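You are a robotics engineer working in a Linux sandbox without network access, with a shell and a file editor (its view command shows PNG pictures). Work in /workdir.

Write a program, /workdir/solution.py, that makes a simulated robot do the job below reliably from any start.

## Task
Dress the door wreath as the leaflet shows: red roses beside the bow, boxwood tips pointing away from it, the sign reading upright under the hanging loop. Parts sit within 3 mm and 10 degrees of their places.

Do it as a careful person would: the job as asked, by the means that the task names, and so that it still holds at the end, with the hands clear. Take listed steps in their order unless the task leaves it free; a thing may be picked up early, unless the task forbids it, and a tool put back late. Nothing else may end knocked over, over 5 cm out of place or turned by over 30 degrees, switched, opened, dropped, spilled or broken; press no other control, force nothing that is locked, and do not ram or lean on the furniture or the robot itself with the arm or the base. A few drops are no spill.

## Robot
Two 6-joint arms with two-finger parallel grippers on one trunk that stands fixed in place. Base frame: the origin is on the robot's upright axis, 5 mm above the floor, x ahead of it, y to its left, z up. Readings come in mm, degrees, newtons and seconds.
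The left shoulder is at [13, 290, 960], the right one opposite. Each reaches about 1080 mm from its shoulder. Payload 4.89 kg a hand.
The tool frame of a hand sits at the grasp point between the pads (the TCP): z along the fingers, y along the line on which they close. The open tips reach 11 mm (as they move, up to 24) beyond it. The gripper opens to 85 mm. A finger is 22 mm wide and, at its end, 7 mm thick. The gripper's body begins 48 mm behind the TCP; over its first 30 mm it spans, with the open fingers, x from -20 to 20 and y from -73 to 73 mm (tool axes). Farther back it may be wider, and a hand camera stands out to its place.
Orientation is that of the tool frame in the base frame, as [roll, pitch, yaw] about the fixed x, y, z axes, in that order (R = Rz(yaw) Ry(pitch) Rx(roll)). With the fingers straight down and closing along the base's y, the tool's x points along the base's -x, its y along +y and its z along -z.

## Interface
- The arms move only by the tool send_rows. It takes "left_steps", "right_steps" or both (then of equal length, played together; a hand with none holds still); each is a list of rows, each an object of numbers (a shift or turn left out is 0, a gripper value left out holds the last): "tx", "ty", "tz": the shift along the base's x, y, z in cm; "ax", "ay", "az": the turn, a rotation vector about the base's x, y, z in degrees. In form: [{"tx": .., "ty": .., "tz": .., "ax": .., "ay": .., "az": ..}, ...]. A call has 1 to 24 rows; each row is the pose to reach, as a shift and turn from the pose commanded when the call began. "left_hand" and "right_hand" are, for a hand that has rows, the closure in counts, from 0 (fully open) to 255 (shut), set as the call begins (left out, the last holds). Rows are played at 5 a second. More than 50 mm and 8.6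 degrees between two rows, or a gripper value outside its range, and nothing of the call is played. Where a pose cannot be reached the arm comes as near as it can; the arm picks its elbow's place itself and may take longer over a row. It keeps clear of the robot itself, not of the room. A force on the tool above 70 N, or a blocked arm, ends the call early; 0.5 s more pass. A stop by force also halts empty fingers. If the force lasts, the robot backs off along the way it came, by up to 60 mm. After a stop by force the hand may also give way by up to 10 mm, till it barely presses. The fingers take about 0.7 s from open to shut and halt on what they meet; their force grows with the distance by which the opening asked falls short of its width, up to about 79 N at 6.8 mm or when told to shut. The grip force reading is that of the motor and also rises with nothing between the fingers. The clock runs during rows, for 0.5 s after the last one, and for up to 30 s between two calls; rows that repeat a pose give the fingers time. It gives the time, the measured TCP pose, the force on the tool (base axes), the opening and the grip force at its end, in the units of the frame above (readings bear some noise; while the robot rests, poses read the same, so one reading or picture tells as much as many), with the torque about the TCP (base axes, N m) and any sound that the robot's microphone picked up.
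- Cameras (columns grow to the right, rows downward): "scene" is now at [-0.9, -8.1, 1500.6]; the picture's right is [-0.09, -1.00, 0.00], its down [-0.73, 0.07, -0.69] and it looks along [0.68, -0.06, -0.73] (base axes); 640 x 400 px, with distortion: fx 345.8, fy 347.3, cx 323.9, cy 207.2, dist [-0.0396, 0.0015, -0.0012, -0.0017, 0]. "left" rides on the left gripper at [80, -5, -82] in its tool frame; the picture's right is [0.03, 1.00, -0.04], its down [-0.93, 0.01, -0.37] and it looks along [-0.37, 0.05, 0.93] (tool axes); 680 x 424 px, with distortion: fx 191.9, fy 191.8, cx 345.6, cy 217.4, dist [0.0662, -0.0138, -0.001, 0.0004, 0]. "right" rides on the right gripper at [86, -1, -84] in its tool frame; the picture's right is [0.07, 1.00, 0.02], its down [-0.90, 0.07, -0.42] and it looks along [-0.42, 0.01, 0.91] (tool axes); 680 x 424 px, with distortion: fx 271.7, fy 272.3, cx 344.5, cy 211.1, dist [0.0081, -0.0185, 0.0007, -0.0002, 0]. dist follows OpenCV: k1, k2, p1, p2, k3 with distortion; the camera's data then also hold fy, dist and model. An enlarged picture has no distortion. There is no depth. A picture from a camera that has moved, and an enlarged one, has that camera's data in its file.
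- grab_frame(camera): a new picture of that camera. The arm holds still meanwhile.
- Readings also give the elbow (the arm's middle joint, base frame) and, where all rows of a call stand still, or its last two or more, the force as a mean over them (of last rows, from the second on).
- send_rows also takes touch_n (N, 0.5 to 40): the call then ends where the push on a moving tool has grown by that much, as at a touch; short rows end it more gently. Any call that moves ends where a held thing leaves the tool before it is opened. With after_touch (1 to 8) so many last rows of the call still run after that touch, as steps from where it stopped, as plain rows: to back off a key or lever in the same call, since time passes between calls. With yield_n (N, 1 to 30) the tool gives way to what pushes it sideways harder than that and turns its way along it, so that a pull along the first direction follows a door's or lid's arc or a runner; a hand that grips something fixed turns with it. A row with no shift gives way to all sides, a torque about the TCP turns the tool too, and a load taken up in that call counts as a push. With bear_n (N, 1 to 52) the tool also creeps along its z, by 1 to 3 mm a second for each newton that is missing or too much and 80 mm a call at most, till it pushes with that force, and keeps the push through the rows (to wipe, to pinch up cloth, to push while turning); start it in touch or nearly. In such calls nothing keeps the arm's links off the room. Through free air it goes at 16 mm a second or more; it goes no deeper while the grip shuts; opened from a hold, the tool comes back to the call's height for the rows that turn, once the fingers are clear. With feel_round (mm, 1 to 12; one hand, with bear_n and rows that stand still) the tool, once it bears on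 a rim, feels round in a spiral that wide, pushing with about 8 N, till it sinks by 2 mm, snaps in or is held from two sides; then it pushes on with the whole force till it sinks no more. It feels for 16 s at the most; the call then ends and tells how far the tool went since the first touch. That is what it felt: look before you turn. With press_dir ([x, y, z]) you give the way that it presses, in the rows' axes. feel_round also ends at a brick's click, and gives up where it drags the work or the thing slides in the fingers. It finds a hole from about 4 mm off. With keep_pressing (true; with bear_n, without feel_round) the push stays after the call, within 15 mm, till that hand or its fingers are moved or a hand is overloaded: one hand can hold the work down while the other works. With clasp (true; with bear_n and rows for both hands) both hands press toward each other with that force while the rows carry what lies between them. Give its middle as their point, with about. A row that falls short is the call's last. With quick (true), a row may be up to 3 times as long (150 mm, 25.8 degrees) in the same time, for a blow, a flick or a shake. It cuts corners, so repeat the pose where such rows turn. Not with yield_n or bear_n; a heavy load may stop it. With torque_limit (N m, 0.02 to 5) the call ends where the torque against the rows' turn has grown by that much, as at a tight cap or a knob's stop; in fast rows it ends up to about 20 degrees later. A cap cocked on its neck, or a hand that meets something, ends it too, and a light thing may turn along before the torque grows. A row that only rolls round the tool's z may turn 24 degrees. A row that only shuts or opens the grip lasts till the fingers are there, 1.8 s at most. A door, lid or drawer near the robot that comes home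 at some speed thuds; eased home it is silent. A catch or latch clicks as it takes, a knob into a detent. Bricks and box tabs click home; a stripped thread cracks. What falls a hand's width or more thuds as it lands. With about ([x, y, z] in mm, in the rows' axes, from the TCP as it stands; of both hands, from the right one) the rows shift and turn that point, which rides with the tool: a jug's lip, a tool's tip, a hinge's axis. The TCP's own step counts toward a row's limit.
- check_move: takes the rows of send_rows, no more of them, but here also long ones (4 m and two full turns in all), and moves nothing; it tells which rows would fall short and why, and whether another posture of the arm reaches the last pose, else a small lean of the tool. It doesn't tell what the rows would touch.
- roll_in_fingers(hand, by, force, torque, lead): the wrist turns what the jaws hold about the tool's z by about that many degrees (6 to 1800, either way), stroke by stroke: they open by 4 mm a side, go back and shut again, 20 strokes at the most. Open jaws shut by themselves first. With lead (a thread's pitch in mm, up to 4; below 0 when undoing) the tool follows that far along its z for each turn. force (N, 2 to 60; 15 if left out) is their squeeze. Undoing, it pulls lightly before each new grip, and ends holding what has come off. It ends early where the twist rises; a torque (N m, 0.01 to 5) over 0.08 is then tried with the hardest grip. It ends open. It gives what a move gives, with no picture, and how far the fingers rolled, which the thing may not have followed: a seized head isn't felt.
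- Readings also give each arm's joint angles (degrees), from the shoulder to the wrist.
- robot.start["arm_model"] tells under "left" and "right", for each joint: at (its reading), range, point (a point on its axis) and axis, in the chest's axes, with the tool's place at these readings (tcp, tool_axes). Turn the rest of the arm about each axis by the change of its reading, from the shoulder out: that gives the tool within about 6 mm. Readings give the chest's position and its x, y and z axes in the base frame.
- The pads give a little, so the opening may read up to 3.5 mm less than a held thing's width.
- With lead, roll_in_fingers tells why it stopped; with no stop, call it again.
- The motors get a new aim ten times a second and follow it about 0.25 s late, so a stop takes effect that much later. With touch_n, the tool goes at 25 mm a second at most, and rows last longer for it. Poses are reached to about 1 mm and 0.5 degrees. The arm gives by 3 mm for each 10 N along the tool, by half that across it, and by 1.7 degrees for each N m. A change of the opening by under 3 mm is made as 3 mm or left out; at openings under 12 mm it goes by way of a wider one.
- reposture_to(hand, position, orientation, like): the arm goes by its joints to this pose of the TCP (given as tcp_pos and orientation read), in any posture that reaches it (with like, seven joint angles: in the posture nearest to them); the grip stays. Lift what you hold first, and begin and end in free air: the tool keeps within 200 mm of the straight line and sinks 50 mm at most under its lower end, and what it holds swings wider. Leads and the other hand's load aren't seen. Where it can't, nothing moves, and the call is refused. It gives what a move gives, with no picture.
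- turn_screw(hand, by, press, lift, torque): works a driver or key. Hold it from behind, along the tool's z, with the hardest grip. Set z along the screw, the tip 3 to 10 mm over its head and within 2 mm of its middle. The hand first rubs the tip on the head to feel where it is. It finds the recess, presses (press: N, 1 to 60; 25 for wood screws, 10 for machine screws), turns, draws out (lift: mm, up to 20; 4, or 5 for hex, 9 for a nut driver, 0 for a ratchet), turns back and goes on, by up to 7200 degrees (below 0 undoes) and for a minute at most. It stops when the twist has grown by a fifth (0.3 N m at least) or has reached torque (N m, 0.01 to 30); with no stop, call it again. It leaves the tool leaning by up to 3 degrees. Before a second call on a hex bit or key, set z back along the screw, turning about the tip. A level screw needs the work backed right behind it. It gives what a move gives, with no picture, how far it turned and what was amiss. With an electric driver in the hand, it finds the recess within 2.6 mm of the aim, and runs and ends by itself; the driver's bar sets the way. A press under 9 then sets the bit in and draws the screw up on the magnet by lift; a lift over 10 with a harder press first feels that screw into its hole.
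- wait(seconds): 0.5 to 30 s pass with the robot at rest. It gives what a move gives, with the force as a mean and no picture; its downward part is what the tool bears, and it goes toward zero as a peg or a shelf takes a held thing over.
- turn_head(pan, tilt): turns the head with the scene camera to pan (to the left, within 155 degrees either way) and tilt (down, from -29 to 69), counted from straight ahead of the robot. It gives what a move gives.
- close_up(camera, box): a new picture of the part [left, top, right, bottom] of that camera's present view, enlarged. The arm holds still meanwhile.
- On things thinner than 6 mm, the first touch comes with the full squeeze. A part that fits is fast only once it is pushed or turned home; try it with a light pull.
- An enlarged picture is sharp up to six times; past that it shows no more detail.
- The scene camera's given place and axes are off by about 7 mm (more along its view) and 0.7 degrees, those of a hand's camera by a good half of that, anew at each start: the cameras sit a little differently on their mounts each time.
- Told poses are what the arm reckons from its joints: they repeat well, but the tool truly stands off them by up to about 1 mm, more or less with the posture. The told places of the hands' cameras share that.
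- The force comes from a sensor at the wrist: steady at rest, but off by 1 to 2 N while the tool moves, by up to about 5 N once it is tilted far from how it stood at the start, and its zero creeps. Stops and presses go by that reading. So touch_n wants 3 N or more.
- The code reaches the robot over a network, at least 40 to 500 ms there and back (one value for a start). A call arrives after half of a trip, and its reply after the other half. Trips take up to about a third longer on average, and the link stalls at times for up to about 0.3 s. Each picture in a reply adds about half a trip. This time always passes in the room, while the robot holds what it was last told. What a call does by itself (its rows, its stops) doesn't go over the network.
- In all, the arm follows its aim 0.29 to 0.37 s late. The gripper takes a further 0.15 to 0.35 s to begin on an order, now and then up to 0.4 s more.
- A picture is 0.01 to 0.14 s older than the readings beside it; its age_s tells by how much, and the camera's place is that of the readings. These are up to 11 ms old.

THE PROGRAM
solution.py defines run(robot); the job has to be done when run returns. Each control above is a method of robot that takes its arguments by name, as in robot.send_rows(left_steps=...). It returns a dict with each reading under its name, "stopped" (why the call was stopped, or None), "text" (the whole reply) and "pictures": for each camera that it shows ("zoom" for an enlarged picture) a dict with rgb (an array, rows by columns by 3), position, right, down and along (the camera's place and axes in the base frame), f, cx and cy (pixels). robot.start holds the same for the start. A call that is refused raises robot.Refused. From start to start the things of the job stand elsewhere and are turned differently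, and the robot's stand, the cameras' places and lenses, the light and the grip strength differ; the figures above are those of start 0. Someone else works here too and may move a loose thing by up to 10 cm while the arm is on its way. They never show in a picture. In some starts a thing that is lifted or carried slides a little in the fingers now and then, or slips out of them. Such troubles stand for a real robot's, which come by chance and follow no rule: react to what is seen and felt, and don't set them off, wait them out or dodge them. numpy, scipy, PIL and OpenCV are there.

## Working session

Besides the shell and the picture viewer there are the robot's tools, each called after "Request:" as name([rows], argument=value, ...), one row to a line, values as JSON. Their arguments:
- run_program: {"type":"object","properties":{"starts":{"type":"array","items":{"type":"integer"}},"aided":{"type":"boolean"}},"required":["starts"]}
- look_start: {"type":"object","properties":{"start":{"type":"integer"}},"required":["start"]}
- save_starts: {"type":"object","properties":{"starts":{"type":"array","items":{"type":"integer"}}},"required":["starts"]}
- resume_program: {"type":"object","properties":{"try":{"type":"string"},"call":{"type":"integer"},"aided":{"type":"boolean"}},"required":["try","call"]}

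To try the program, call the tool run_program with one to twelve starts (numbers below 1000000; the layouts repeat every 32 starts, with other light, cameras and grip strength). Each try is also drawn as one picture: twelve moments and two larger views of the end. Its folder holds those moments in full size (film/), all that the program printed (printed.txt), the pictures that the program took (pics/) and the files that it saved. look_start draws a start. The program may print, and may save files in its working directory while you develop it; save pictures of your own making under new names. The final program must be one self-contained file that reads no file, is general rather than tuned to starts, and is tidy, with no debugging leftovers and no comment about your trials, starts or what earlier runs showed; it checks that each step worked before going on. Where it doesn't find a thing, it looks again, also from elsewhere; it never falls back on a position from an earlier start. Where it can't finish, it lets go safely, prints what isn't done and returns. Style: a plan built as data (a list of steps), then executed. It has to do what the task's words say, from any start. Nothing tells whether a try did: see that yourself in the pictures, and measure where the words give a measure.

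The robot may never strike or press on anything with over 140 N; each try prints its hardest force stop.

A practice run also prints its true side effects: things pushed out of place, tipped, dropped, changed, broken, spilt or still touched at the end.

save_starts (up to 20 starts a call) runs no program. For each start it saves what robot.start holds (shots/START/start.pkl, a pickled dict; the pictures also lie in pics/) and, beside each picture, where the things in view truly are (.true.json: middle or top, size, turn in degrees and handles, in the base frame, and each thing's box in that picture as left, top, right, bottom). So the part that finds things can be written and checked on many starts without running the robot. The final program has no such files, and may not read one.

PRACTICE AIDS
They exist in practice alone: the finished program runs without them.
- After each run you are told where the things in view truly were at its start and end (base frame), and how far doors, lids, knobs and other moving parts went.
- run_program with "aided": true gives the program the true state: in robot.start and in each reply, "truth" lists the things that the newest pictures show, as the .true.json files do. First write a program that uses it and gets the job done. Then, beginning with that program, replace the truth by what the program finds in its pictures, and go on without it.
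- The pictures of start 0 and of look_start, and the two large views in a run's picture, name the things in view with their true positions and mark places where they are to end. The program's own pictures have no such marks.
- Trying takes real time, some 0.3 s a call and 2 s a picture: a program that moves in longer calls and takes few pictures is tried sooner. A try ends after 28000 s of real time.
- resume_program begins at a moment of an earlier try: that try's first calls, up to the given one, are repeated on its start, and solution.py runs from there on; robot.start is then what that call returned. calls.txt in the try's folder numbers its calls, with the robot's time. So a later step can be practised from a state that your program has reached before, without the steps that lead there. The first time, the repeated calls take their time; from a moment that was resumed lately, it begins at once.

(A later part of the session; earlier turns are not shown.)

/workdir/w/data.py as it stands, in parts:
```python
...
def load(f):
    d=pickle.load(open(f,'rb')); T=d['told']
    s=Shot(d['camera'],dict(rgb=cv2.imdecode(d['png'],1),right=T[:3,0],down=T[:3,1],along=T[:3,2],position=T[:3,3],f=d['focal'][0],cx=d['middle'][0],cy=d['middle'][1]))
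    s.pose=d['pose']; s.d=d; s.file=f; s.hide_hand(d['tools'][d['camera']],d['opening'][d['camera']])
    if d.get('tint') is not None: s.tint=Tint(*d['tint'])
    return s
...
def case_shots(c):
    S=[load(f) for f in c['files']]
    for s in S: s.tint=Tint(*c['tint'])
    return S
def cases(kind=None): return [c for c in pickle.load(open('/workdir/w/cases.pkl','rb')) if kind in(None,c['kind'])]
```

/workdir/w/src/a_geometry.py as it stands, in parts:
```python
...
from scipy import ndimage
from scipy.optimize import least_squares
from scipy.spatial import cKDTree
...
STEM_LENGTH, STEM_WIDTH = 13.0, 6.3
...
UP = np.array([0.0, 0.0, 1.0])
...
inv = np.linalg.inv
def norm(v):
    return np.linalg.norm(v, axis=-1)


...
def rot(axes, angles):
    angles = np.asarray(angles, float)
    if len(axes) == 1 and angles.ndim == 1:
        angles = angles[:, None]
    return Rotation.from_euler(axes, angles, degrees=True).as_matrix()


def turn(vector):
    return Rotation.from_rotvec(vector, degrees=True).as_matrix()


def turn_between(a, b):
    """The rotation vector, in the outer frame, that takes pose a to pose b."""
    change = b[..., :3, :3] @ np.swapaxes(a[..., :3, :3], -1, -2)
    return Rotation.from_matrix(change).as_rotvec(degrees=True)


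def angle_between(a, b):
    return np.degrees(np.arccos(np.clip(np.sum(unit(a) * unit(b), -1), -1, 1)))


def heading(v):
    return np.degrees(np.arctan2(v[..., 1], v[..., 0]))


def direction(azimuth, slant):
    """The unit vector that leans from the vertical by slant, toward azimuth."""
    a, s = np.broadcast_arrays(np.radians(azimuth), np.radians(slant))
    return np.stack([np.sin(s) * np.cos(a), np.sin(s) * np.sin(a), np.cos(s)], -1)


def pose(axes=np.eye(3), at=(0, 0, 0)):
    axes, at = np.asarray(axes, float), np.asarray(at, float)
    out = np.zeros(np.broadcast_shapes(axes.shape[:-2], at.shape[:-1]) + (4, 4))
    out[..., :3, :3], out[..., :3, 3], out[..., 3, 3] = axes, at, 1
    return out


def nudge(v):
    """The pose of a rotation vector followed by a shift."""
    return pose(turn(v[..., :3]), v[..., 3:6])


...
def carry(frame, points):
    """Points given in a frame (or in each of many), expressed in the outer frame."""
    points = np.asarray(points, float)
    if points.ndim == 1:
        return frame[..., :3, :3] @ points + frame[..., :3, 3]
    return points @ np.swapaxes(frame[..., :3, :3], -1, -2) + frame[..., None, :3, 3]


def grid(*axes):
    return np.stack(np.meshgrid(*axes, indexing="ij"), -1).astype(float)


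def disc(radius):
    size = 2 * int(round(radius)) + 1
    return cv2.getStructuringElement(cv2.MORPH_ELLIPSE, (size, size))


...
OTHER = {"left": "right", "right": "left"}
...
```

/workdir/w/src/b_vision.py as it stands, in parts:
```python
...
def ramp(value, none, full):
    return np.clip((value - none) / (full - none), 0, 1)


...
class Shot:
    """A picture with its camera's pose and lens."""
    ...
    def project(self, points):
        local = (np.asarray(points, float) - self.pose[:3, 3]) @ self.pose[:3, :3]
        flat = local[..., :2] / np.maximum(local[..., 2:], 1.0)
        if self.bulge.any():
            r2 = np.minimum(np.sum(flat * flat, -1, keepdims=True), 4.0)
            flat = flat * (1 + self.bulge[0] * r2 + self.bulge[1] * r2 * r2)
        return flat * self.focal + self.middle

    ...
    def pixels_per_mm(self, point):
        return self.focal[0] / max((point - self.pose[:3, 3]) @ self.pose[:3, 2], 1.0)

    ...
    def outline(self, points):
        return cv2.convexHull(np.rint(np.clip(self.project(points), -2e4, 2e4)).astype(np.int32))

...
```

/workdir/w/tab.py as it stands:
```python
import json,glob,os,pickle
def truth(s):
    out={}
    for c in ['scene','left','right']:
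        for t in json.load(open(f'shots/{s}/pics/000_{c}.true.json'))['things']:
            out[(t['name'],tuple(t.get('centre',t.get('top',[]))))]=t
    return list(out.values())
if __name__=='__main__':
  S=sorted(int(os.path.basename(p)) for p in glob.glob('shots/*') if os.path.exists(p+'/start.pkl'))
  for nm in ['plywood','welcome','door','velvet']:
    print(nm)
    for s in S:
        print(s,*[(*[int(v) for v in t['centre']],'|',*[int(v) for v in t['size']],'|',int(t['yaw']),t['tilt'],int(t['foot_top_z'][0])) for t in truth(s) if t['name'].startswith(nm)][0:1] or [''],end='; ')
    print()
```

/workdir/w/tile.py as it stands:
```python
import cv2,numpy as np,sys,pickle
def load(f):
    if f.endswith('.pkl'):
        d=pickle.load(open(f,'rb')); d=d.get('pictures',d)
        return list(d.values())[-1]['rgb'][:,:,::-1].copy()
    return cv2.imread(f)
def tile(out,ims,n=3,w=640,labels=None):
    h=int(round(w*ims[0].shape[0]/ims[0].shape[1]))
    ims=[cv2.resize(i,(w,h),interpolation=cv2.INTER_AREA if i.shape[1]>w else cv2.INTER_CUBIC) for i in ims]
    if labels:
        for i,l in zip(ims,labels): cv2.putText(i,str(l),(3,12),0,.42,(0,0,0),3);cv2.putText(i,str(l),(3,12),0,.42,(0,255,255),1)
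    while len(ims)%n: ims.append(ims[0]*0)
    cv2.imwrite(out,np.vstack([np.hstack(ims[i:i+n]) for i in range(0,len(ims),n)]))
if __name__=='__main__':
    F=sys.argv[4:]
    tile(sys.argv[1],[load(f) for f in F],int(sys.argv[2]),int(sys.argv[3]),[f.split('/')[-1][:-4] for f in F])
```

View /workdir/w/a.png

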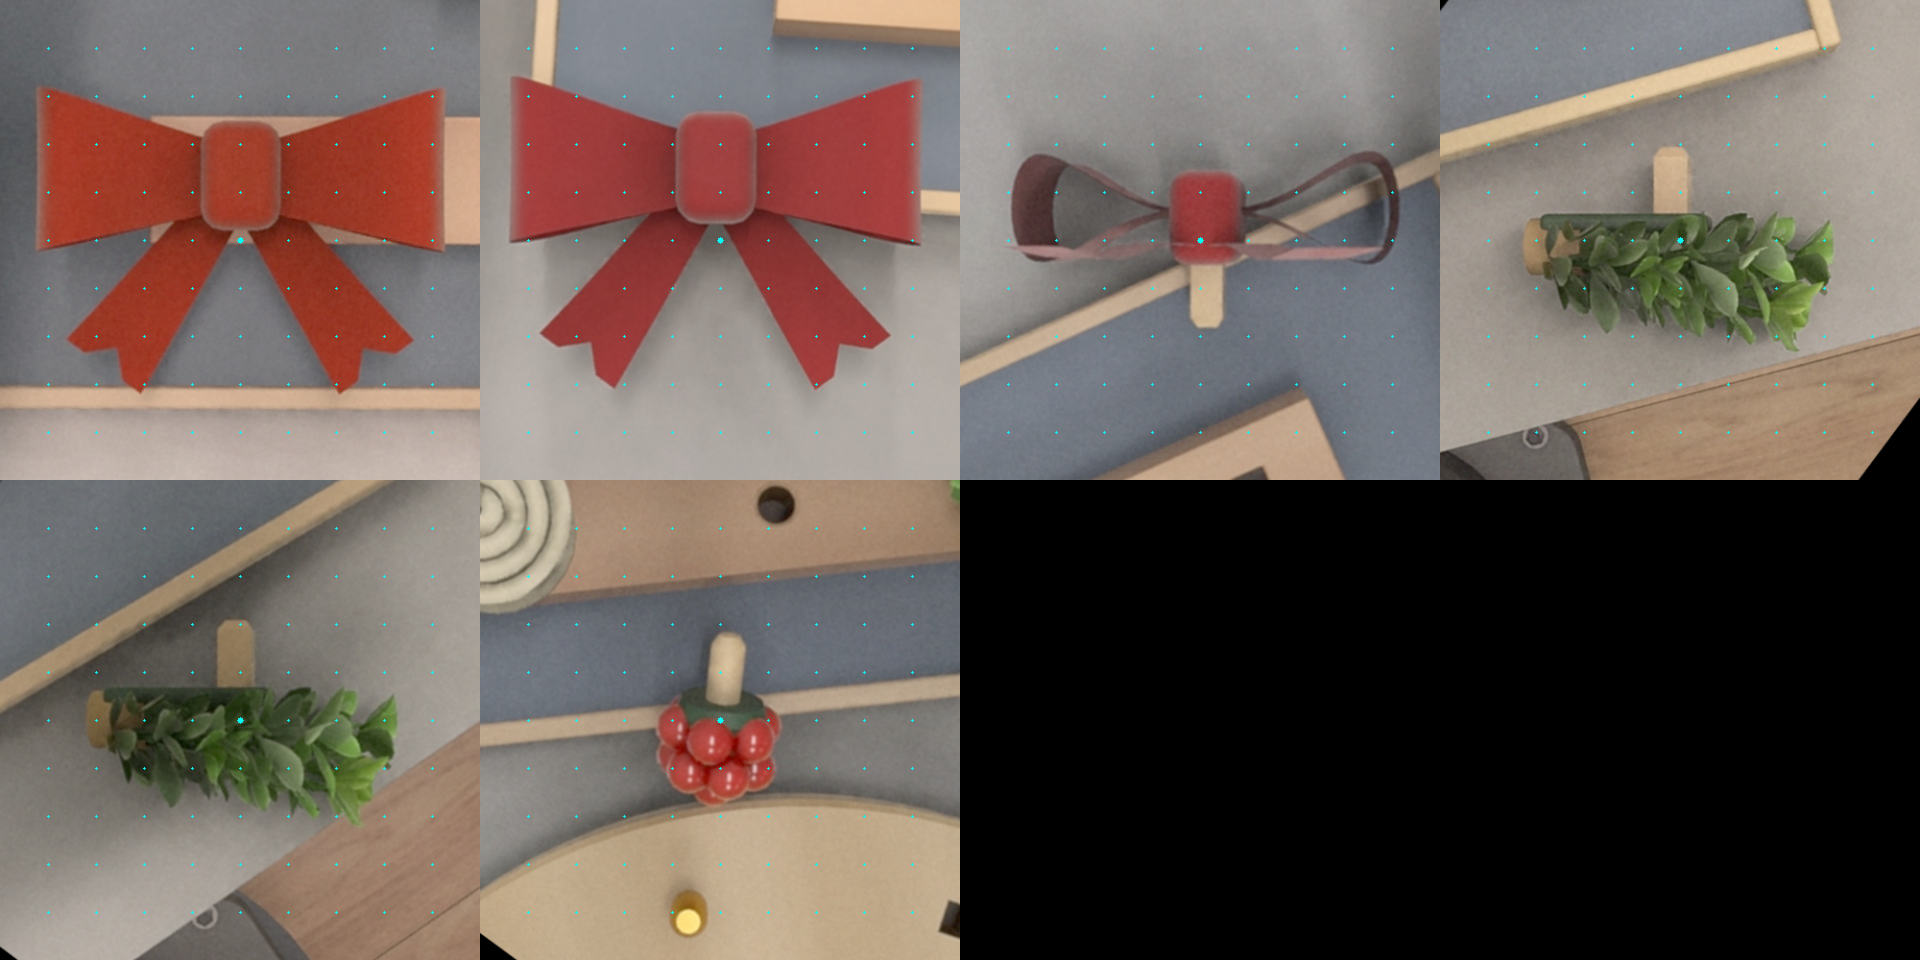

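```bash
cd /workdir; cat > w/src/c_parts.py <<'E'


# ------------------------------------------------------------------------------------ the parts


def turned(*profile, sides=16):
    """The corners of a solid of revolution about z, from (radius, height) pairs."""
    ring = direction((np.arange(sides) + 0.5) * 360 / sides, 90)
    return np.vstack([ring * radius + UP * height for radius, height in profile])


def block(xs, ys, zs):
    return np.array(list(product(xs, ys, zs)), float)


def stem(sides):
    radius = STEM_WIDTH / 2 / np.cos(np.pi / sides)
    return "wood", turned((radius, 0), (radius, 1.5 - STEM_LENGTH), (0.7 * radius, -STEM_LENGTH),
                          sides=sides)


def rose_pieces():
    return [("plain", turned((17.8, 0), (17.8, 1.6))), ("body", turned((15.5, 1.6), (16, 15))),
            ("curled", turned((16, 15), (12.5, 18), (4, 20.5))), stem(12)]


def berry_pieces():
    return [("body", turned((9, 3), (12.4, 6.5), (12.4, 9), (10.3, 17.5), (2.5, 23.5))),
            ("dark", turned((8, 0), (9, 3.5))), stem(12)]


def boxwood_pieces():
    sections = [(-25, -7, 7, 13), (-14, -16, 16, 18), (4, -20, 20, 21), (20, -19, 19, 24),
                (31, -9, 9, 17)]
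    leaves = [(x, y * wide, z) for x, right, left, top in sections for y in (right, left)
              for wide, z in ((1, 1.5), (1, 0.45 * top), (0.4, top))]
    collar = turned((5.5, -29), (5.5, -21), sides=10)[:, ::-1] + 6.5 * UP
    return [("body", np.array(leaves)), ("wood", collar),
            ("dark", block((-26, 7), (-6, 6), (0, 2.5))), stem(4)]


def bow_pieces():
    loop = [(7, 11), (20, 17), (33, 24), (39, 21.5), (40.5, 12), (39, 2), (33, 0), (20, 4), (7, 9)]
    edges = [block([x], (-6 - 0.26 * x, 6 + 0.26 * x), [z]) for x, z in loop]
    half = [np.vstack(pair) for pair in zip(edges, edges[1:])]
    half.append(np.array([(1.5, -11, 4), (9, -8, 4), (35.5, -34.5, 3), (21, -44, 3)]))
    knot = np.vstack([block((-7.5, 7.5), (-8, 8), (2, 17.5)), block((-5, 5), (-10.5, 10.5), (2, 17.5)),
                      block((-5, 5), (-8, 8), (0, 19.5))])
    return [("body", knot), *[("body", piece * (side, 1, 1)) for piece in half for side in (1, -1)],
            stem(4)]


class Shape:
    """A kind of pick as convex pieces; the origin is the root of its stem, z points up."""
    KINDS = {"red": ("red", rose_pieces), "cream": ("cream", rose_pieces),
             "berry": ("red", berry_pieces), "boxwood": ("leaf", boxwood_pieces),
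             "bow": ("red", bow_pieces)}

    def __init__(self, kind, scale):
        self.kind, self.scale = kind, scale
        self.colour, build = self.KINDS[kind]
        self.pieces = [(material, scale * corners) for material, corners in build()]
        self.corners = np.vstack([corners for _, corners in self.pieces])
        self.round = kind not in ("boxwood", "bow")
        self.middle = scale * np.array([0.0, 0.0, 10.0])
        self.radius = norm(self.corners - self.middle).max()


class Match:
    """Scores poses of a shape by drawing it over the colours of several pictures."""
    MATERIALS = (None, "body", "curled", "plain", "wood", "dark")

    def __init__(self, shape, shots, around, density=1.2):
        self.shape, self.views, self.density = shape, [], density
        self.size = int(2 * (shape.radius + 18) * density)
        self.cells = np.arange(self.size ** 2)
        ends = np.cumsum([0] + [len(corners) for _, corners in shape.pieces])
        self.spans = [(self.MATERIALS.index(material), slice(a, b))
                      for (material, _), a, b in zip(shape.pieces, ends, ends[1:])]
        self.middles = np.array([corners.mean(0) for _, corners in shape.pieces])
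        for shot in shots:
            zoom = density / shot.pixels_per_mm(around)
            cut = np.column_stack([zoom * np.eye(2), self.size / 2 - zoom * shot.project(around)])
            lens = np.vstack([cut, UP]) @ np.vstack([np.column_stack([np.diag(shot.focal), shot.middle]), UP])

            def crop(layer, outside=0.0):
                layer = cv2.GaussianBlur(layer.astype(np.float32), (0, 0), 0.3 / zoom)
                return cv2.warpAffine(layer, cut, (self.size,) * 2, borderValue=outside)

            self.views.append((lens @ inv(shot.pose)[:3], self.gains(shot, crop)))

    def gains(self, shot, crop):
        colours = shot.colours
        body = colours[self.shape.colour]
        if self.shape.colour == "leaf":
            body = np.maximum(body, 0.7 * colours["dark"])
        dark = np.maximum.reduce([colours[name] for name in ("dark", "paint", "leaf")])
        body, wood, dark = (2 * crop(layer) - 1 for layer in (body, colours["wood"], dark))
        inner = cv2.erode((body > 0).astype(np.float32), disc(2 * self.density))
        grain = cv2.GaussianBlur(crop(shot.grain) * inner, (0, 0), 1.5 * self.density)
        grain /= cv2.GaussianBlur(inner, (0, 0), 1.5 * self.density) + 1e-3
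        curl = 0.5 * inner * (2 * ramp(grain, 0.01, 0.035) - 1)
        layers = np.array([0 * body, body, body + curl, body - curl, wood, dark])
        return (layers * (1 - crop(shot.hidden, 1.0))).ravel()

    def draw(self, where, view):
        matrix = self.views[view][0] @ where
        points = self.shape.corners @ matrix[:, :3].T + matrix[:, 3]
        pixels = (16 * points[:, :2] / points[:, 2:]).astype(np.int32)
        canvas = np.zeros((self.size, self.size), np.int32)
        for piece in np.argsort(-self.middles @ matrix[2, :3]):
            material, span = self.spans[piece]
            cv2.fillConvexPoly(canvas, cv2.convexHull(pixels[span]), material * self.size ** 2,
                               cv2.LINE_8, 4)
        return canvas.ravel()

    def score(self, where):
        return sum(gains.take(self.draw(where, view) + self.cells).sum()
                   for view, (_, gains) in enumerate(self.views))

    def agreement(self, where):
        """For each picture: how much of the drawn shape has the right colour, and how much of a
        band round it has that colour too."""
        result = []
        for view, (_, gains) in enumerate(self.views):
            canvas = self.draw(where, view)
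            inside = (canvas > 0).astype(np.uint8).reshape(self.size, -1)
            near, far = (cv2.dilate(inside, disc(r * self.density)).ravel() for r in (2, 5))
            own, spill = gains.take(canvas + self.cells)[canvas > 0], gains[len(canvas):2 * len(canvas)][far > near]
            result.append([np.sum(v > 0) / max(np.sum(v != 0), 1) for v in (own, spill)])
        return np.array(result).T

    def refine(self, where, reach=1.0, tries=200):
        """The best pose near a given one, with its score."""
        pivot = pose(at=self.shape.middle)
        steps = np.diag([15, 15, 15, 4, 4, 4])[[0, 1, 3, 4, 5] if self.shape.round else slice(None)]
        before, after = where @ pivot, inv(pivot)

        def moved(v):
            return before @ nudge(reach * v @ steps) @ after

        simplex = np.vstack([np.zeros(len(steps)), np.eye(len(steps))])
        best = minimize(lambda v: -self.score(moved(v)), simplex[0], method="Nelder-Mead",
                        options={"initial_simplex": simplex, "maxfev": tries, "xatol": 0.02, "fatol": 1e9})
        return -best.fun, moved(best.x)

    def search(self, middle):
        """The best pose of a shape whose middle is near a point."""
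        count = 60
        ups = direction(137.5 * np.arange(count), np.degrees(np.arccos(np.linspace(1, -1, count))))
        axes = rot("ZY", np.column_stack([heading(ups), angle_between(ups, UP)]))
        if not self.shape.round:
            axes = (axes[:, None] @ rot("z", np.arange(0, 360, 24))).reshape(-1, 3, 3)
        poses = pose(axes, middle) @ pose(at=-self.shape.middle)
        poses = poses[np.argsort([-self.score(where) for where in poses])]
        found = []
        while len(poses) and len(found) < (6 if self.shape.round else 10):
            found.append(self.refine(poses[0], tries=110))
            apart = (angle_between(poses[0, :3, 2], poses[:, :3, 2]) if self.shape.round
                     else norm(turn_between(poses[0], poses)))
            poses = poses[apart > 50]
        for keep, reach in ((3, 0.7), (1, -0.4), (1, 0.2)):
            found.sort(key=lambda entry: -entry[0])
            found = [self.refine(where, reach) for _, where in found[:keep]]
        return found[0][1]
E
sed -i 's/^from scipy.optimize import least_squares/from scipy.optimize import least_squares, minimize/' w/src/a_geometry.py
cat >> w/data.py <<'E'
def overlay(s,shape,W,r=50,n=160,im=None):
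    im=(s.rgb if im is None else im).copy()
    for m,c in shape.pieces: cv2.polylines(im,[s.outline(carry(W,c))],True,dict(wood=(255,255,0),dark=(255,0,255)).get(m,(0,255,255)),1 if n>250 else 2)
    return crop(s,carry(W,shape.middle),r,im,n)
BOX=dict(red=(0,0,4),cream=(0,0,4),berry=(0,0,5.5),boxwood=(2,0,6.5),bow=(0,-13.7,6))
E
cat > w/t_fit.py <<'E'
import sys; sys.path.insert(0,'/workdir/w')
from data import *
ims=[];L=[];fits={}
for kind in sys.argv[1:]:
  for c in cases(kind):
    S=case_shots(c); k=c['frame'][1]; sh=Shape(kind,k); t=c['truth']; t0=time.time()
    mid=np.array(t['centre'])+[1,1,3*np.cos(np.radians(t['tilt']))]
    m=Match(sh,S,mid); W=m.search(mid); a=m.agreement(W)
    e=inv(W)[:3]@np.r_[t['centre'],1]/k
    print(kind,c['run'],'tilt',t['tilt'],int(angle_between(W[:3,2],UP)),'yaw' ,int((heading(W[:3,0])-t['yaw']+90)%180-90) if not sh.round else '',e,(a*100).astype(int).tolist(),'%.1f'%(time.time()-t0))
    fits[tuple(c['files'])]=W
    if abs(t['tilt']-angle_between(W[:3,2],UP))>10 or a[0].min()<.8:
        for s in S: ims.append(overlay(s,sh,W)); L.append(c['run'])
pickle.dump(fits,open(f'/workdir/w/fits_{sys.argv[1]}.pkl','wb'))
if ims: tile(f'/workdir/w/{"a" if sys.argv[1]=="cream" else "b"}.png',ims,12,160,L)
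E
export OMP_NUM_THREADS=1 OPENBLAS_NUM_THREADS=1; python3 w/t_fit.py cream red berry > /tmp/o1 & python3 w/t_fit.py boxwood bow; wait; cat /tmp/o1
```

```text
boxwood 18 tilt 24 12 yaw 0 [ 1.3 -0.4  0.7] [[86, 90, 88], [13, 16, 15]] 0.5
boxwood 27 tilt 7 3 yaw 0 [-0.1  0.6  1.6] [[85, 88, 90, 85], [14, 11, 28, 17]] 0.7
boxwood 32 tilt 36 29 yaw 0 [ 0.6 -1.4  2.2] [[89, 84, 90, 92], [13, 13, 17, 20]] 0.7
boxwood t1 tilt 90 93 yaw -2 [1.5 0.7 4.9] [[90, 93, 85, 90], [16, 15, 17, 4]] 0.7
boxwood 14 tilt 90 94 yaw 0 [0.1 0.5 4.1] [[86, 87, 91, 85], [13, 11, 13, 1]] 0.7
boxwood 19 tilt 36 38 yaw 3 [ 1.6 -2.   5.2] [[85, 87, 87, 87], [13, 21, 5, 9]] 0.6
boxwood t2 tilt 24 17 yaw 1 [ 0.1 -1.1  1.8] [[88, 85, 89, 88], [19, 17, 20, 17]] 0.6
boxwood 20 tilt 90 92 yaw 1 [0.8 1.1 3.9] [[87, 85, 82, 85], [7, 8, 23, 3]] 0.6
boxwood 24 tilt 90 83 yaw 2 [0.7 0.3 4.5] [[85, 83, 84, 89], [12, 14, 12, 6]] 0.7
boxwood 25 tilt 35 26 yaw 0 [-0.4  0.9  2.3] [[80, 81, 82, 87], [8, 17, 19, 16]] 0.7
boxwood 28 tilt 24 16 yaw 0 [-0.  -1.4  2. ] [[83, 85, 89, 88], [9, 8, 18, 15]] 0.6
boxwood 39 tilt 90 84 yaw -2 [0.9 0.7 4.1] [[83, 89, 89, 88], [15, 10, 18, 3]] 0.6
boxwood 39 tilt 90 82 yaw 1 [ 1.3 -0.4  2.6] [[83, 88, 86, 87], [10, 12, 11, 5]] 0.7
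boxwood t5 tilt 39 36 yaw -2 [ 0.3 -0.5  2.8] [[86, 89, 89, 87], [19, 20, 6, 10]] 0.7
boxwood t6 tilt 90 85 yaw -1 [1.6 0.8 3. ] [[83, 86, 88, 86], [22, 10, 18, 3]] 0.7
boxwood 63 tilt 90 81 yaw 1 [ 1.  -1.2  3. ] [[82, 91, 85, 89], [6, 13, 12, 4]] 0.7
boxwood 63 tilt 90 80 yaw -2 [0.6 2.1 2.9] [[91, 84, 82, 81], [16, 7, 15, 3]] 0.6
bow 18 tilt 28 30 yaw 0 [  0.2 -13.7   4.1] [[93, 85, 90, 92], [2, 0, 0, 0]] 1.3
bow 27 tilt 90 89 yaw 0 [ -0.5 -14.4   5. ] [[86, 84, 82, 53], [0, 0, 0, 0]] 1.2
bow 32 tilt 0 0 yaw 0 [  0.1 -13.1   6.1] [[90, 91, 89, 94], [0, 0, 0, 0]] 1.3
bow t1 tilt 0 1 yaw 0 [  0.7 -14.6   4. ] [[89, 91, 92, 94], [0, 0, 0, 0]] 1.2
bow 14 tilt 37 38 yaw 0 [ -0.6 -13.5   5.9] [[89, 81, 79, 90], [0, 0, 0, 0]] 1.2
bow 19 tilt 41 53 yaw 0 [-0.6 13.7  3.9] [[73, 78, 51, 88], [9, 9, 2, 13]] 1.2
bow t2 tilt 0 1 yaw 0 [  0.7 -14.5   5.8] [[91, 91, 90, 94], [0, 0, 0, 0]] 1.3
bow 20 tilt 0 1 yaw 0 [ -0.1 -14.1   5.3] [[89, 92, 90, 91], [0, 0, 0, 0]] 1.1
bow 24 tilt 0 0 yaw 0 [  0.  -14.1   4.3] [[89, 92, 92, 94], [0, 0, 0, 0]] 1.3
bow 25 tilt 0 1 yaw 0 [  0.5 -14.5   5.4] [[88, 91, 91, 94], [0, 0, 0, 0]] 1.3
bow 28 tilt 0 73 yaw 0 [ 0.  -3.8 -3.8] [[82, 82, 82, 85], [23, 20, 24, 34]] 1.2
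bow 39 tilt 0 1 yaw 0 [  0.4 -14.9   5.1] [[91, 92, 90, 94], [0, 0, 0, 0]] 1.3
bow t5 tilt 22 23 yaw 0 [  0.1 -14.4   4.9] [[91, 85, 91, 92], [0, 0, 0, 0]] 1.3
bow t6 tilt 0 0 yaw 0 [  0.  -12.7   4.9] [[89, 90, 90, 93], [0, 0, 3, 0]] 1.3
bow 63 tilt 19 20 yaw 0 [  0.6 -14.2   5.4] [[91, 87, 91, 92], [0, 0, 0, 0]] 1.3
cream 18 tilt 74 76 yaw  [1.9 0.2 4.2] [[82, 88, 91], [0, 0, 0]] 0.3
cream 27 tilt 89 88 yaw  [0.4 0.9 3.6] [[92, 80, 92, 94], [6, 4, 0, 0]] 0.3
cream 32 tilt 0 5 yaw  [0.9 1.8 1.9] [[85, 79, 80, 90], [9, 7, 0, 5]] 0.3
cream t1 tilt 0 6 yaw  [-0.7  1.4  0.6] [[93, 85, 83, 94], [0, 0, 0, 2]] 0.3
cream 14 tilt 0 2 yaw  [-1.3  0.9  1.6] [[96, 93, 95, 97], [1, 4, 4, 2]] 0.3
cream 19 tilt 0 2 yaw  [ 1.  -0.9  1.4] [[95, 93, 93, 97], [7, 2, 0, 0]] 0.3
cream t2 tilt 180 179 yaw  [-0.6  0.1  1.6] [[95, 95, 96, 91], [0, 0, 4, 0]] 0.3
cream 20 tilt 0 4 yaw  [ 1.6 -0.8  3.1] [[90, 90, 89, 96], [4, 2, 0, 0]] 0.3
cream 24 tilt 0 2 yaw  [0.3 0.6 1.1] [[93, 93, 94, 98], [4, 4, 0, 2]] 0.4
cream 25 tilt 35 32 yaw  [-1.6 -0.5  2.5] [[92, 92, 91, 95], [1, 9, 0, 1]] 0.4
cream 28 tilt 0 4 yaw  [-1.  -0.2  1. ] [[94, 92, 94, 96], [5, 4, 1, 4]] 0.3
cream 39 tilt 0 3 yaw  [-1.3  0.8  1.9] [[92, 88, 92, 95], [7, 3, 2, 2]] 0.4
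cream t5 tilt 0 5 yaw  [ 0.4 -0.2  1.2] [[91, 90, 93, 96], [3, 1, 0, 2]] 0.4
cream t6 tilt 0 3 yaw  [ 1.4 -1.3  1.7] [[92, 85, 92, 96], [11, 3, 0, 4]] 0.4
cream 63 tilt 0 1 yaw  [0.  0.6 1.9] [[93, 94, 93, 96], [1, 5, 1, 0]] 0.4
red 18 tilt 0 4 yaw  [0.2 0.3 1.5] [[93, 89, 92, 97], [0, 0, 0, 0]] 0.4
red 27 tilt 180 174 yaw  [-0.2  1.1  3.4] [[92, 89, 88], [0, 0, 0]] 0.3
red 32 tilt 131 128 yaw  [ 0.2 -0.9  3.1] [[91, 92, 91, 92], [0, 0, 0, 0]] 0.3
red t1 tilt 0 3 yaw  [1.  0.2 0.2] [[95, 89, 92, 96], [0, 0, 0, 0]] 0.3
red 14 tilt 0 3 yaw  [0.1 0.  2.6] [[93, 91, 88, 97], [0, 0, 0, 0]] 0.3
red 19 tilt 0 2 yaw  [-0.5  1.2  2.1] [[92, 90, 94, 97], [0, 0, 0, 0]] 0.3
red t2 tilt 42 44 yaw  [-1.2  0.1  3. ] [[93, 95, 94, 94], [1, 0, 0, 0]] 0.4
red 20 tilt 0 1 yaw  [-2.   0.3  2.3] [[93, 93, 89, 97], [0, 0, 0, 0]] 0.3
red 24 tilt 90 90 yaw  [0.2 0.8 2.8] [[89, 89, 84, 93], [0, 0, 0, 0]] 0.3
red 25 tilt 0 1 yaw  [ 1.3 -0.2  2.3] [[93, 91, 93, 98], [0, 0, 0, 0]] 0.4
red 28 tilt 0 2 yaw  [ 0.3 -0.8  1.4] [[93, 90, 92, 97], [0, 0, 0, 0]] 0.3
red 39 tilt 0 1 yaw  [-0.7  1.6  2.3] [[91, 94, 93, 98], [0, 0, 0, 0]] 0.4
red t5 tilt 0 0 yaw  [-1.  -1.3  1.6] [[95, 92, 91, 98], [0, 0, 0, 0]] 0.3
red t6 tilt 180 177 yaw  [-0.8 -1.4  1.8] [[88, 80, 84, 88], [0, 0, 0, 0]] 0.3
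red 63 tilt 34 35 yaw  [0.  1.  3.1] [[97, 92, 93, 94], [0, 0, 0, 0]] 0.3
berry 18 tilt 0 45 yaw  [ 4.5 -0.1  7.8] [[90, 96, 90, 97], [0, 0, 0, 0]] 0.3
berry 27 tilt 109 109 yaw  [ 0.5 -0.   5.7] [[82, 86, 88, 84], [0, 0, 0, 0]] 0.3
berry 32 tilt 0 1 yaw  [-0.8 -0.3  4.8] [[91, 90, 89, 98], [0, 0, 0, 0]] 0.3
berry t1 tilt 0 50 yaw  [ 3.8 -0.1  6.5] [[87, 93, 88, 95], [0, 0, 0, 0]] 0.3
berry 14 tilt 0 1 yaw  [0.1 0.  5.3] [[89, 90, 92, 99], [0, 0, 0, 0]] 0.3
berry 19 tilt 0 30 yaw  [ 0.7 -2.   6.6] [[94, 89, 90, 96], [0, 0, 0, 0]] 0.3
berry t2 tilt 0 0 yaw  [-0.3 -0.1  5.1] [[92, 92, 91, 99], [0, 0, 0, 0]] 0.4
berry 20 tilt 0 53 yaw  [ 3.7 -1.4  8.9] [[89, 91, 87, 93], [0, 0, 0, 0]] 0.3
berry 24 tilt 0 1 yaw  [0.1 0.  4.5] [[90, 92, 91, 99], [0, 0, 0, 0]] 0.4
berry 25 tilt 139 137 yaw  [0.6 0.8 5.6] [[87, 79, 81, 85], [0, 0, 0, 0]] 0.3
berry 28 tilt 90 87 yaw  [ 0.9 -0.7  6.1] [[87, 78, 81, 81], [0, 0, 0, 0]] 0.3
berry 39 tilt 90 90 yaw  [-0.3 -0.1  5.8] [[89, 87, 87, 86], [0, 0, 0, 0]] 0.3
berry t5 tilt 144 143 yaw  [-0.  -0.8  6.3] [[58, 85, 85, 87], [0, 0, 0, 0]] 0.3
berry t6 tilt 0 5 yaw  [-0.7  1.   6. ] [[91, 93, 91, 99], [0, 3, 3, 0]] 0.3
berry 63 tilt 139 135 yaw  [0.4 0.1 5.4] [[75, 58, 80, 80], [0, 0, 0, 0]] 0.3
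```

```bash
cd /workdir; python3 - <<'E'
p='w/src/c_parts.py'; s=open(p).read()
s=s.replace('''        inner = cv2.erode(''','''        wood -= 1.1 * np.maximum(cv2.morphologyEx(wood, cv2.MORPH_OPEN, disc(7.5 * self.density)), 0)
        inner = cv2.erode(''')
s=s.replace("self.middle = scale * np.array([0.0, 0.0, 10.0])","self.middle = scale * np.array([0.0, -6.0 * (kind == \"bow\"), 10.0])")
s=s.replace('''        count = 60
''','''        count = 100
''').replace("np.arange(0, 360, 24)","np.arange(0, 360, 20)").replace("(6 if self.shape.round else 10)","(8 if self.shape.round else 20)").replace("apart > 50","apart > 40")
open(p,'w').write(s)
E
cat > w/t_learn.py <<'E'
import sys; sys.path.insert(0,'/workdir/w')
from data import *
import data
kind=sys.argv[1]
fits={**pickle.load(open('w/fits_cream.pkl','rb')),**pickle.load(open('w/fits_boxwood.pkl','rb'))}
CS=[c for c in cases() if c['kind']==kind or (kind=='red' and c['kind']=='cream' and c['truth']['tilt']>20)]
M=[]
for c in CS:
    t=c['truth']; k=c['frame'][1]; W=fits[tuple(c['files'])]
    if t['tilt']==0 and kind in('red','berry'): R=np.eye(3)
    else:
        def res(v):
            R=turn(v)@W[:3,:3]
            o=[angle_between(R[:,2],UP)-t['tilt']]
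            if kind in('boxwood','bow'): o.append(abs(R[2])@t['size']-(t['foot_top_z'][1]-t['foot_top_z'][0]))
            return np.r_[o,v*.15]
        R=turn(least_squares(res,np.zeros(3)+.01).x)@W[:3,:3]
    W=pose(R,t['centre'])@pose(at=-k*np.array(BOX[kind]))
    if kind=='boxwood': print(c['run'],t['tilt'],'up in part',R[2].round(2).tolist(),end='; ')
    M.append((Match(Shape(c['kind'],k),case_shots(c),carry(W,[0,0,10]),density=2.2),W,k))
def pieces(p):
    if kind=='red': return [("plain", turned((p[0], 0), (p[0], p[1]))), ("body", turned((p[2], p[1]), (p[3], p[4]))),("curled", turned((p[3], p[4]), (p[5], p[6]), (4, p[7]))), stem(12)]
    if kind=='berry': return [("body", turned((p[0], p[7]), (p[1], 6.5), (p[2], 10), (p[3], p[4]), (2.5, p[5]))),("dark", turned((p[6], 0), (p[8], p[7]))), stem(12)]
    if kind=='boxwood':
        sec=np.reshape(p[:25],(5,5))
        leaves=[(x,y*w,z) for x,r,l,top,lo in sec for y in(r,l) for w,z in((p[25],lo),(1,p[26]*top),(p[27],top))]
        return [("body",np.array(leaves)),("wood",turned((p[28],p[29]),(p[28],p[30]),sides=10)[:,::-1]+[0,p[31],p[32]]),("dark",block((p[33],p[34]),(-p[35],p[35]),(0,2.5))),stem(4)]
p=np.array(dict(red=[17.8,1.6,15.5,16,15,12.5,18,20.5],berry=[9,12.4,12.4,10.3,17.5,23.5,8,3.5,9],
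  boxwood=[-25,-7,7,13,1.5,-14,-16,16,18,1.5,4,-20,20,21,1.5,20,-19,19,24,1.5,31,-9,9,17,1.5,1,.45,.4,5.5,-29,-21,0,6.5,-26,7,6])[kind],float)
st=np.ones(len(p)); 
if kind=='boxwood': st[25:28]=.06
def total(p):
    s=0; C=np.vstack([c for _,c in pieces(p)])
    for m,W,k in M: m.shape.corners=C*k; s+=m.score(W)
    return s
best=total(p); print(best)
for h in (2,1,1,.5,.5,.25):
    for i in range(len(p)):
        for sg in(1,-1):
            for _ in range(4):
                q=p.copy(); q[i]+=sg*h*st[i]; v=total(q)
                if v>best+3: best,p=v,q
                else: break
print(kind,best,p.round(2).tolist())
E
export OMP_NUM_THREADS=1 OPENBLAS_NUM_THREADS=1; (python3 w/t_learn.py red; python3 w/t_learn.py berry) > /tmp/o1 & python3 w/t_learn.py boxwood; wait; cat /tmp/o1
```

```text
18 24 up in part [-0.35, 0.21, 0.91]; 27 7 up in part [-0.03, -0.12, 0.99]; 32 36 up in part [-0.59, 0.01, 0.81]; t1 90 up in part [0.11, 0.99, -0.0]; 14 90 up in part [0.12, 0.99, -0.0]; 19 36 up in part [0.08, -0.58, 0.81]; t2 24 up in part [-0.4, 0.01, 0.91]; 20 90 up in part [0.15, -0.99, -0.0]; 24 90 up in part [0.11, -0.99, 0.0]; 25 35 up in part [-0.55, 0.16, 0.82]; 28 24 up in part [-0.4, 0.01, 0.91]; 39 90 up in part [0.13, 0.99, 0.0]; 39 90 up in part [0.13, -0.99, 0.0]; t5 39 up in part [-0.4, 0.49, 0.78]; t6 90 up in part [0.12, 0.99, 0.0]; 63 90 up in part [0.11, -0.99, 0.0]; 63 90 up in part [0.11, 0.99, 0.0]; 348690.47
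boxwood 421330.53 [-21.0, -11.5, 9.5, 18.0, 14.5, -10.5, -1.5, 19.75, 20.75, 5.5, 2.0, -20.0, 10.0, 23.75, 1.5, 26.5, -20.0, 19.75, 26.25, 5.0, 34.0, -4.0, -2.0, 12.0, 2.75, 0.94, 0.63, 0.58, 5.75, -29.0, -21.0, 0.5, 8.5, -22.0, 2.0, 3.0]
378304.5
red 401162.0 [15.55, 0.1, 16.0, 17.25, 14.75, 14.25, 18.0, 21.0]
118272.96
berry 121339.836 [10.0, 12.4, 12.4, 11.3, 16.75, 22.75, 7.0, 2.5, 9.0]
```

```bash
cd /workdir; cat >> w/data.py <<'E'
CORR0=dict(left=nudge(np.array([-.1,.1,-.1,4,1,9.5])),right=nudge(np.array([.13,.24,.08,-3.8,-3,-6.4])))
def old(f,cam):
    d=pickle.load(open(f,'rb')); s=Shot(cam,d['pictures']['zoom'],CORR0[cam]); s.d=d; return s
def rect(s,T,ax,k=1,z=0,r=50,n=500,step=10,im=None):
    a=np.linspace(-r,r,n); G=grid(a[::-1],a)
    P=np.zeros((n,n,3)); P[...,ax[0]]=G[...,1]; P[...,ax[1]]=G[...,0]; P[...,3-sum(ax)]=z
    u=s.project(carry(T,P.reshape(-1,3)*k)).reshape(n,n,2).astype(np.float32)
    im=cv2.remap(s.rgb if im is None else im,u[...,0],u[...,1],cv2.INTER_LINEAR)[...,::-1].copy()
    for v in range(-200,201,step):
        for w in range(-200,201,step): cv2.circle(im,(int((v+r)*n/2/r),int((w+r)*n/2/r)),3 if v==w==0 else 1,(255,255,0),-1)
    return im
E
python3 - <<'E'
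import sys; sys.path.insert(0,'/workdir/w')
from data import *
d=pickle.load(open('runs/006_start0/016_cream.pkl','rb')); print({k:(v if k!='pictures' else list(v)) for k,v in d.items()})
E
```

```text
{'stopped': None, 'text': '4.57 times; it has an f, cx and cy of its own', '4.57 times; it has an f, cx and cy of its own': '', 'truth': [{'name': 'plywood wreath frame', 'centre': [774.0, -117.0, 750.0], 'size': [257.0, 288.0, 31.0], 'yaw': -48.0, 'tilt': 0, 'foot_top_z': [735.0, 766.0]}, {'name': 'boxwood pick', 'centre': [812.0, -364.0, 758.0], 'size': [63.0, 47.0, 39.0], 'yaw': -128.0, 'tilt': 36, 'foot_top_z': [724.0, 793.0]}, {'name': 'boxwood pick', 'centre': [593.0, -3.0, 763.0], 'size': [63.0, 47.0, 39.0], 'yaw': 43.0, 'tilt': 0, 'foot_top_z': [744.0, 783.0]}, {'name': 'boxwood pick', 'centre': [916.0, -300.0, 763.0], 'size': [63.0, 47.0, 39.0], 'yaw': 134.0, 'tilt': 0, 'foot_top_z': [744.0, 783.0]}, {'name': 'boxwood pick', 'centre': [656.0, 53.0, 763.0], 'size': [63.0, 47.0, 39.0], 'yaw': 42.0, 'tilt': 0, 'foot_top_z': [744.0, 783.0]}, {'name': 'red felt rose', 'centre': [1098.0, -341.0, 752.0], 'size': [37.0, 36.0, 34.0], 'yaw': -72.0, 'tilt': 0, 'foot_top_z': [735.0, 769.0]}, {'name': 'red felt rose', 'centre': [716.0, 185.0, 763.0], 'size': [37.0, 36.0, 34.0], 'yaw': 42.0, 'tilt': 126, 'foot_top_z': [738.0, 788.0]}, {'name': 'cream felt rose', 'centre': [1003.0, -194.0, 761.0], 'size': [37.0, 36.0, 34.0], 'yaw': 71.0, 'tilt': 0, 'foot_top_z': [744.0, 778.0]}, {'name': 'cream felt rose', 'centre': [708.0, 98.0, 761.0], 'size': [37.0, 36.0, 34.0], 'yaw': -78.0, 'tilt': 0, 'foot_top_z': [744.0, 778.0]}, {'name': 'berry pick', 'centre': [840.0, -440.0, 753.0], 'size': [26.0, 26.0, 37.0], 'yaw': 132.0, 'tilt': 0, 'foot_top_z': [735.0, 772.0]}, {'name': 'berry pick',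 'centre': [1015.0, -377.0, 763.0], 'size': [26.0, 26.0, 37.0], 'yaw': 63.0, 'tilt': 0, 'foot_top_z': [745.0, 782.0]}, {'name': 'velvet bow pick', 'centre': [940.0, -399.0, 763.0], 'size': [81.0, 61.0, 38.0], 'yaw': 44.0, 'tilt': 0, 'foot_top_z': [744.0, 782.0]}, {'name': 'welcome sign', 'centre': [593.0, 138.0, 757.0], 'size': [243.0, 31.0, 8.0], 'yaw': 36.0, 'tilt': 0, 'foot_top_z': [753.0, 761.0]}, {'name': 'left pick board', 'centre': [634.0, 98.0, 746.0], 'size': [187.0, 294.0, 23.0], 'yaw': -48.0, 'tilt': 0, 'foot_top_z': [735.0, 757.0]}, {'name': 'right pick board', 'centre': [955.0, -308.0, 746.0], 'size': [187.0, 294.0, 23.0], 'yaw': -46.0, 'tilt': 0, 'foot_top_z': [735.0, 757.0]}, {'name': 'door wreath leaflet', 'centre': [1033.0, 76.0, 867.0], 'size': [419.0, 192.0, 265.0], 'yaw': -49.0, 'tilt': 0, 'foot_top_z': [735.0, 1000.0]}], 'pictures': ['zoom'], 'cam': 'right', 'T': {'left': array([[  1. ,  -0.2,   0. , 720.2],
       [ -0.2,  -1. ,   0. , -70.1],
       [  0. ,  -0. ,  -1. , 879.8],
       [  0. ,   0. ,   0. ,   1. ]]), 'right': array([[  -0.2,   -1. ,    0.2,  691.4],
       [  -0.6,    0.3,    0.7, -177.1],
       [  -0.8,   -0. ,   -0.6,  867.5],
       [   0. ,    0. ,    0. ,    1. ]])}, 'w': {'left': 0.0, 'right': 85.1}}
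```

```bash
cd /workdir; python3 - <<'E'
import sys; sys.path.insert(0,'/workdir/w')
from data import *
ims=[]
for f,cam in [('003_box','right'),('006_box','right'),('009_box','right'),('012_box','right'),('016_cream','right'),('019_cream','right'),('044_berry','left'),('048_berry','left')]:
    s=old(f'runs/006_start0/{f}.pkl',cam); T=s.d['T'][OTHER[cam]]; az=heading(T[:3,3]-s.pose[:3,3])
    print(f,(heading(T[:3,0])-az)%360,s.d['w'],s.pose[2,3]-T[2,3])
    ims.append(rect(s,pose(rot('z',az),T[:3,3]-20*UP),(1,2),r=30,n=480,step=5))
for run in ('t1','24','t6','19'):
    c=[c for c in cases('red') if c['run']==run][0]; s=case_shots(c)[3 if run=='24' else 1]
    ims.append(rect(s,pose(s.pose[:3,:3],c['truth']['centre']),(0,1),c['frame'][1],r=30,n=480,step=5))
tile('/workdir/w/a.png',ims,4,480)
E
```

```text
003_box 271.74834880066584 {'left': 45.6, 'right': 85.1} -26.078217085566507
006_box 1.7658154608356824 {'left': 45.6, 'right': 85.1} -26.47824397444367
009_box 91.62461434639825 {'left': 45.6, 'right': 85.1} -26.478217085566484
012_box 181.736108026133 {'left': 45.6, 'right': 85.1} -26.27821708556644
016_cream 271.7952004163827 {'left': 0.0, 'right': 85.1} -26.278215524872962
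019_cream 1.6540859653506743 {'left': 0.0, 'right': 85.1} -26.57821552487303
044_berry 83.90860520813001 {'left': 85.1, 'right': 25.5} -27.628747400560542
048_berry 173.74691503515285 {'left': 85.1, 'right': 25.5} -27.42874740056061
```

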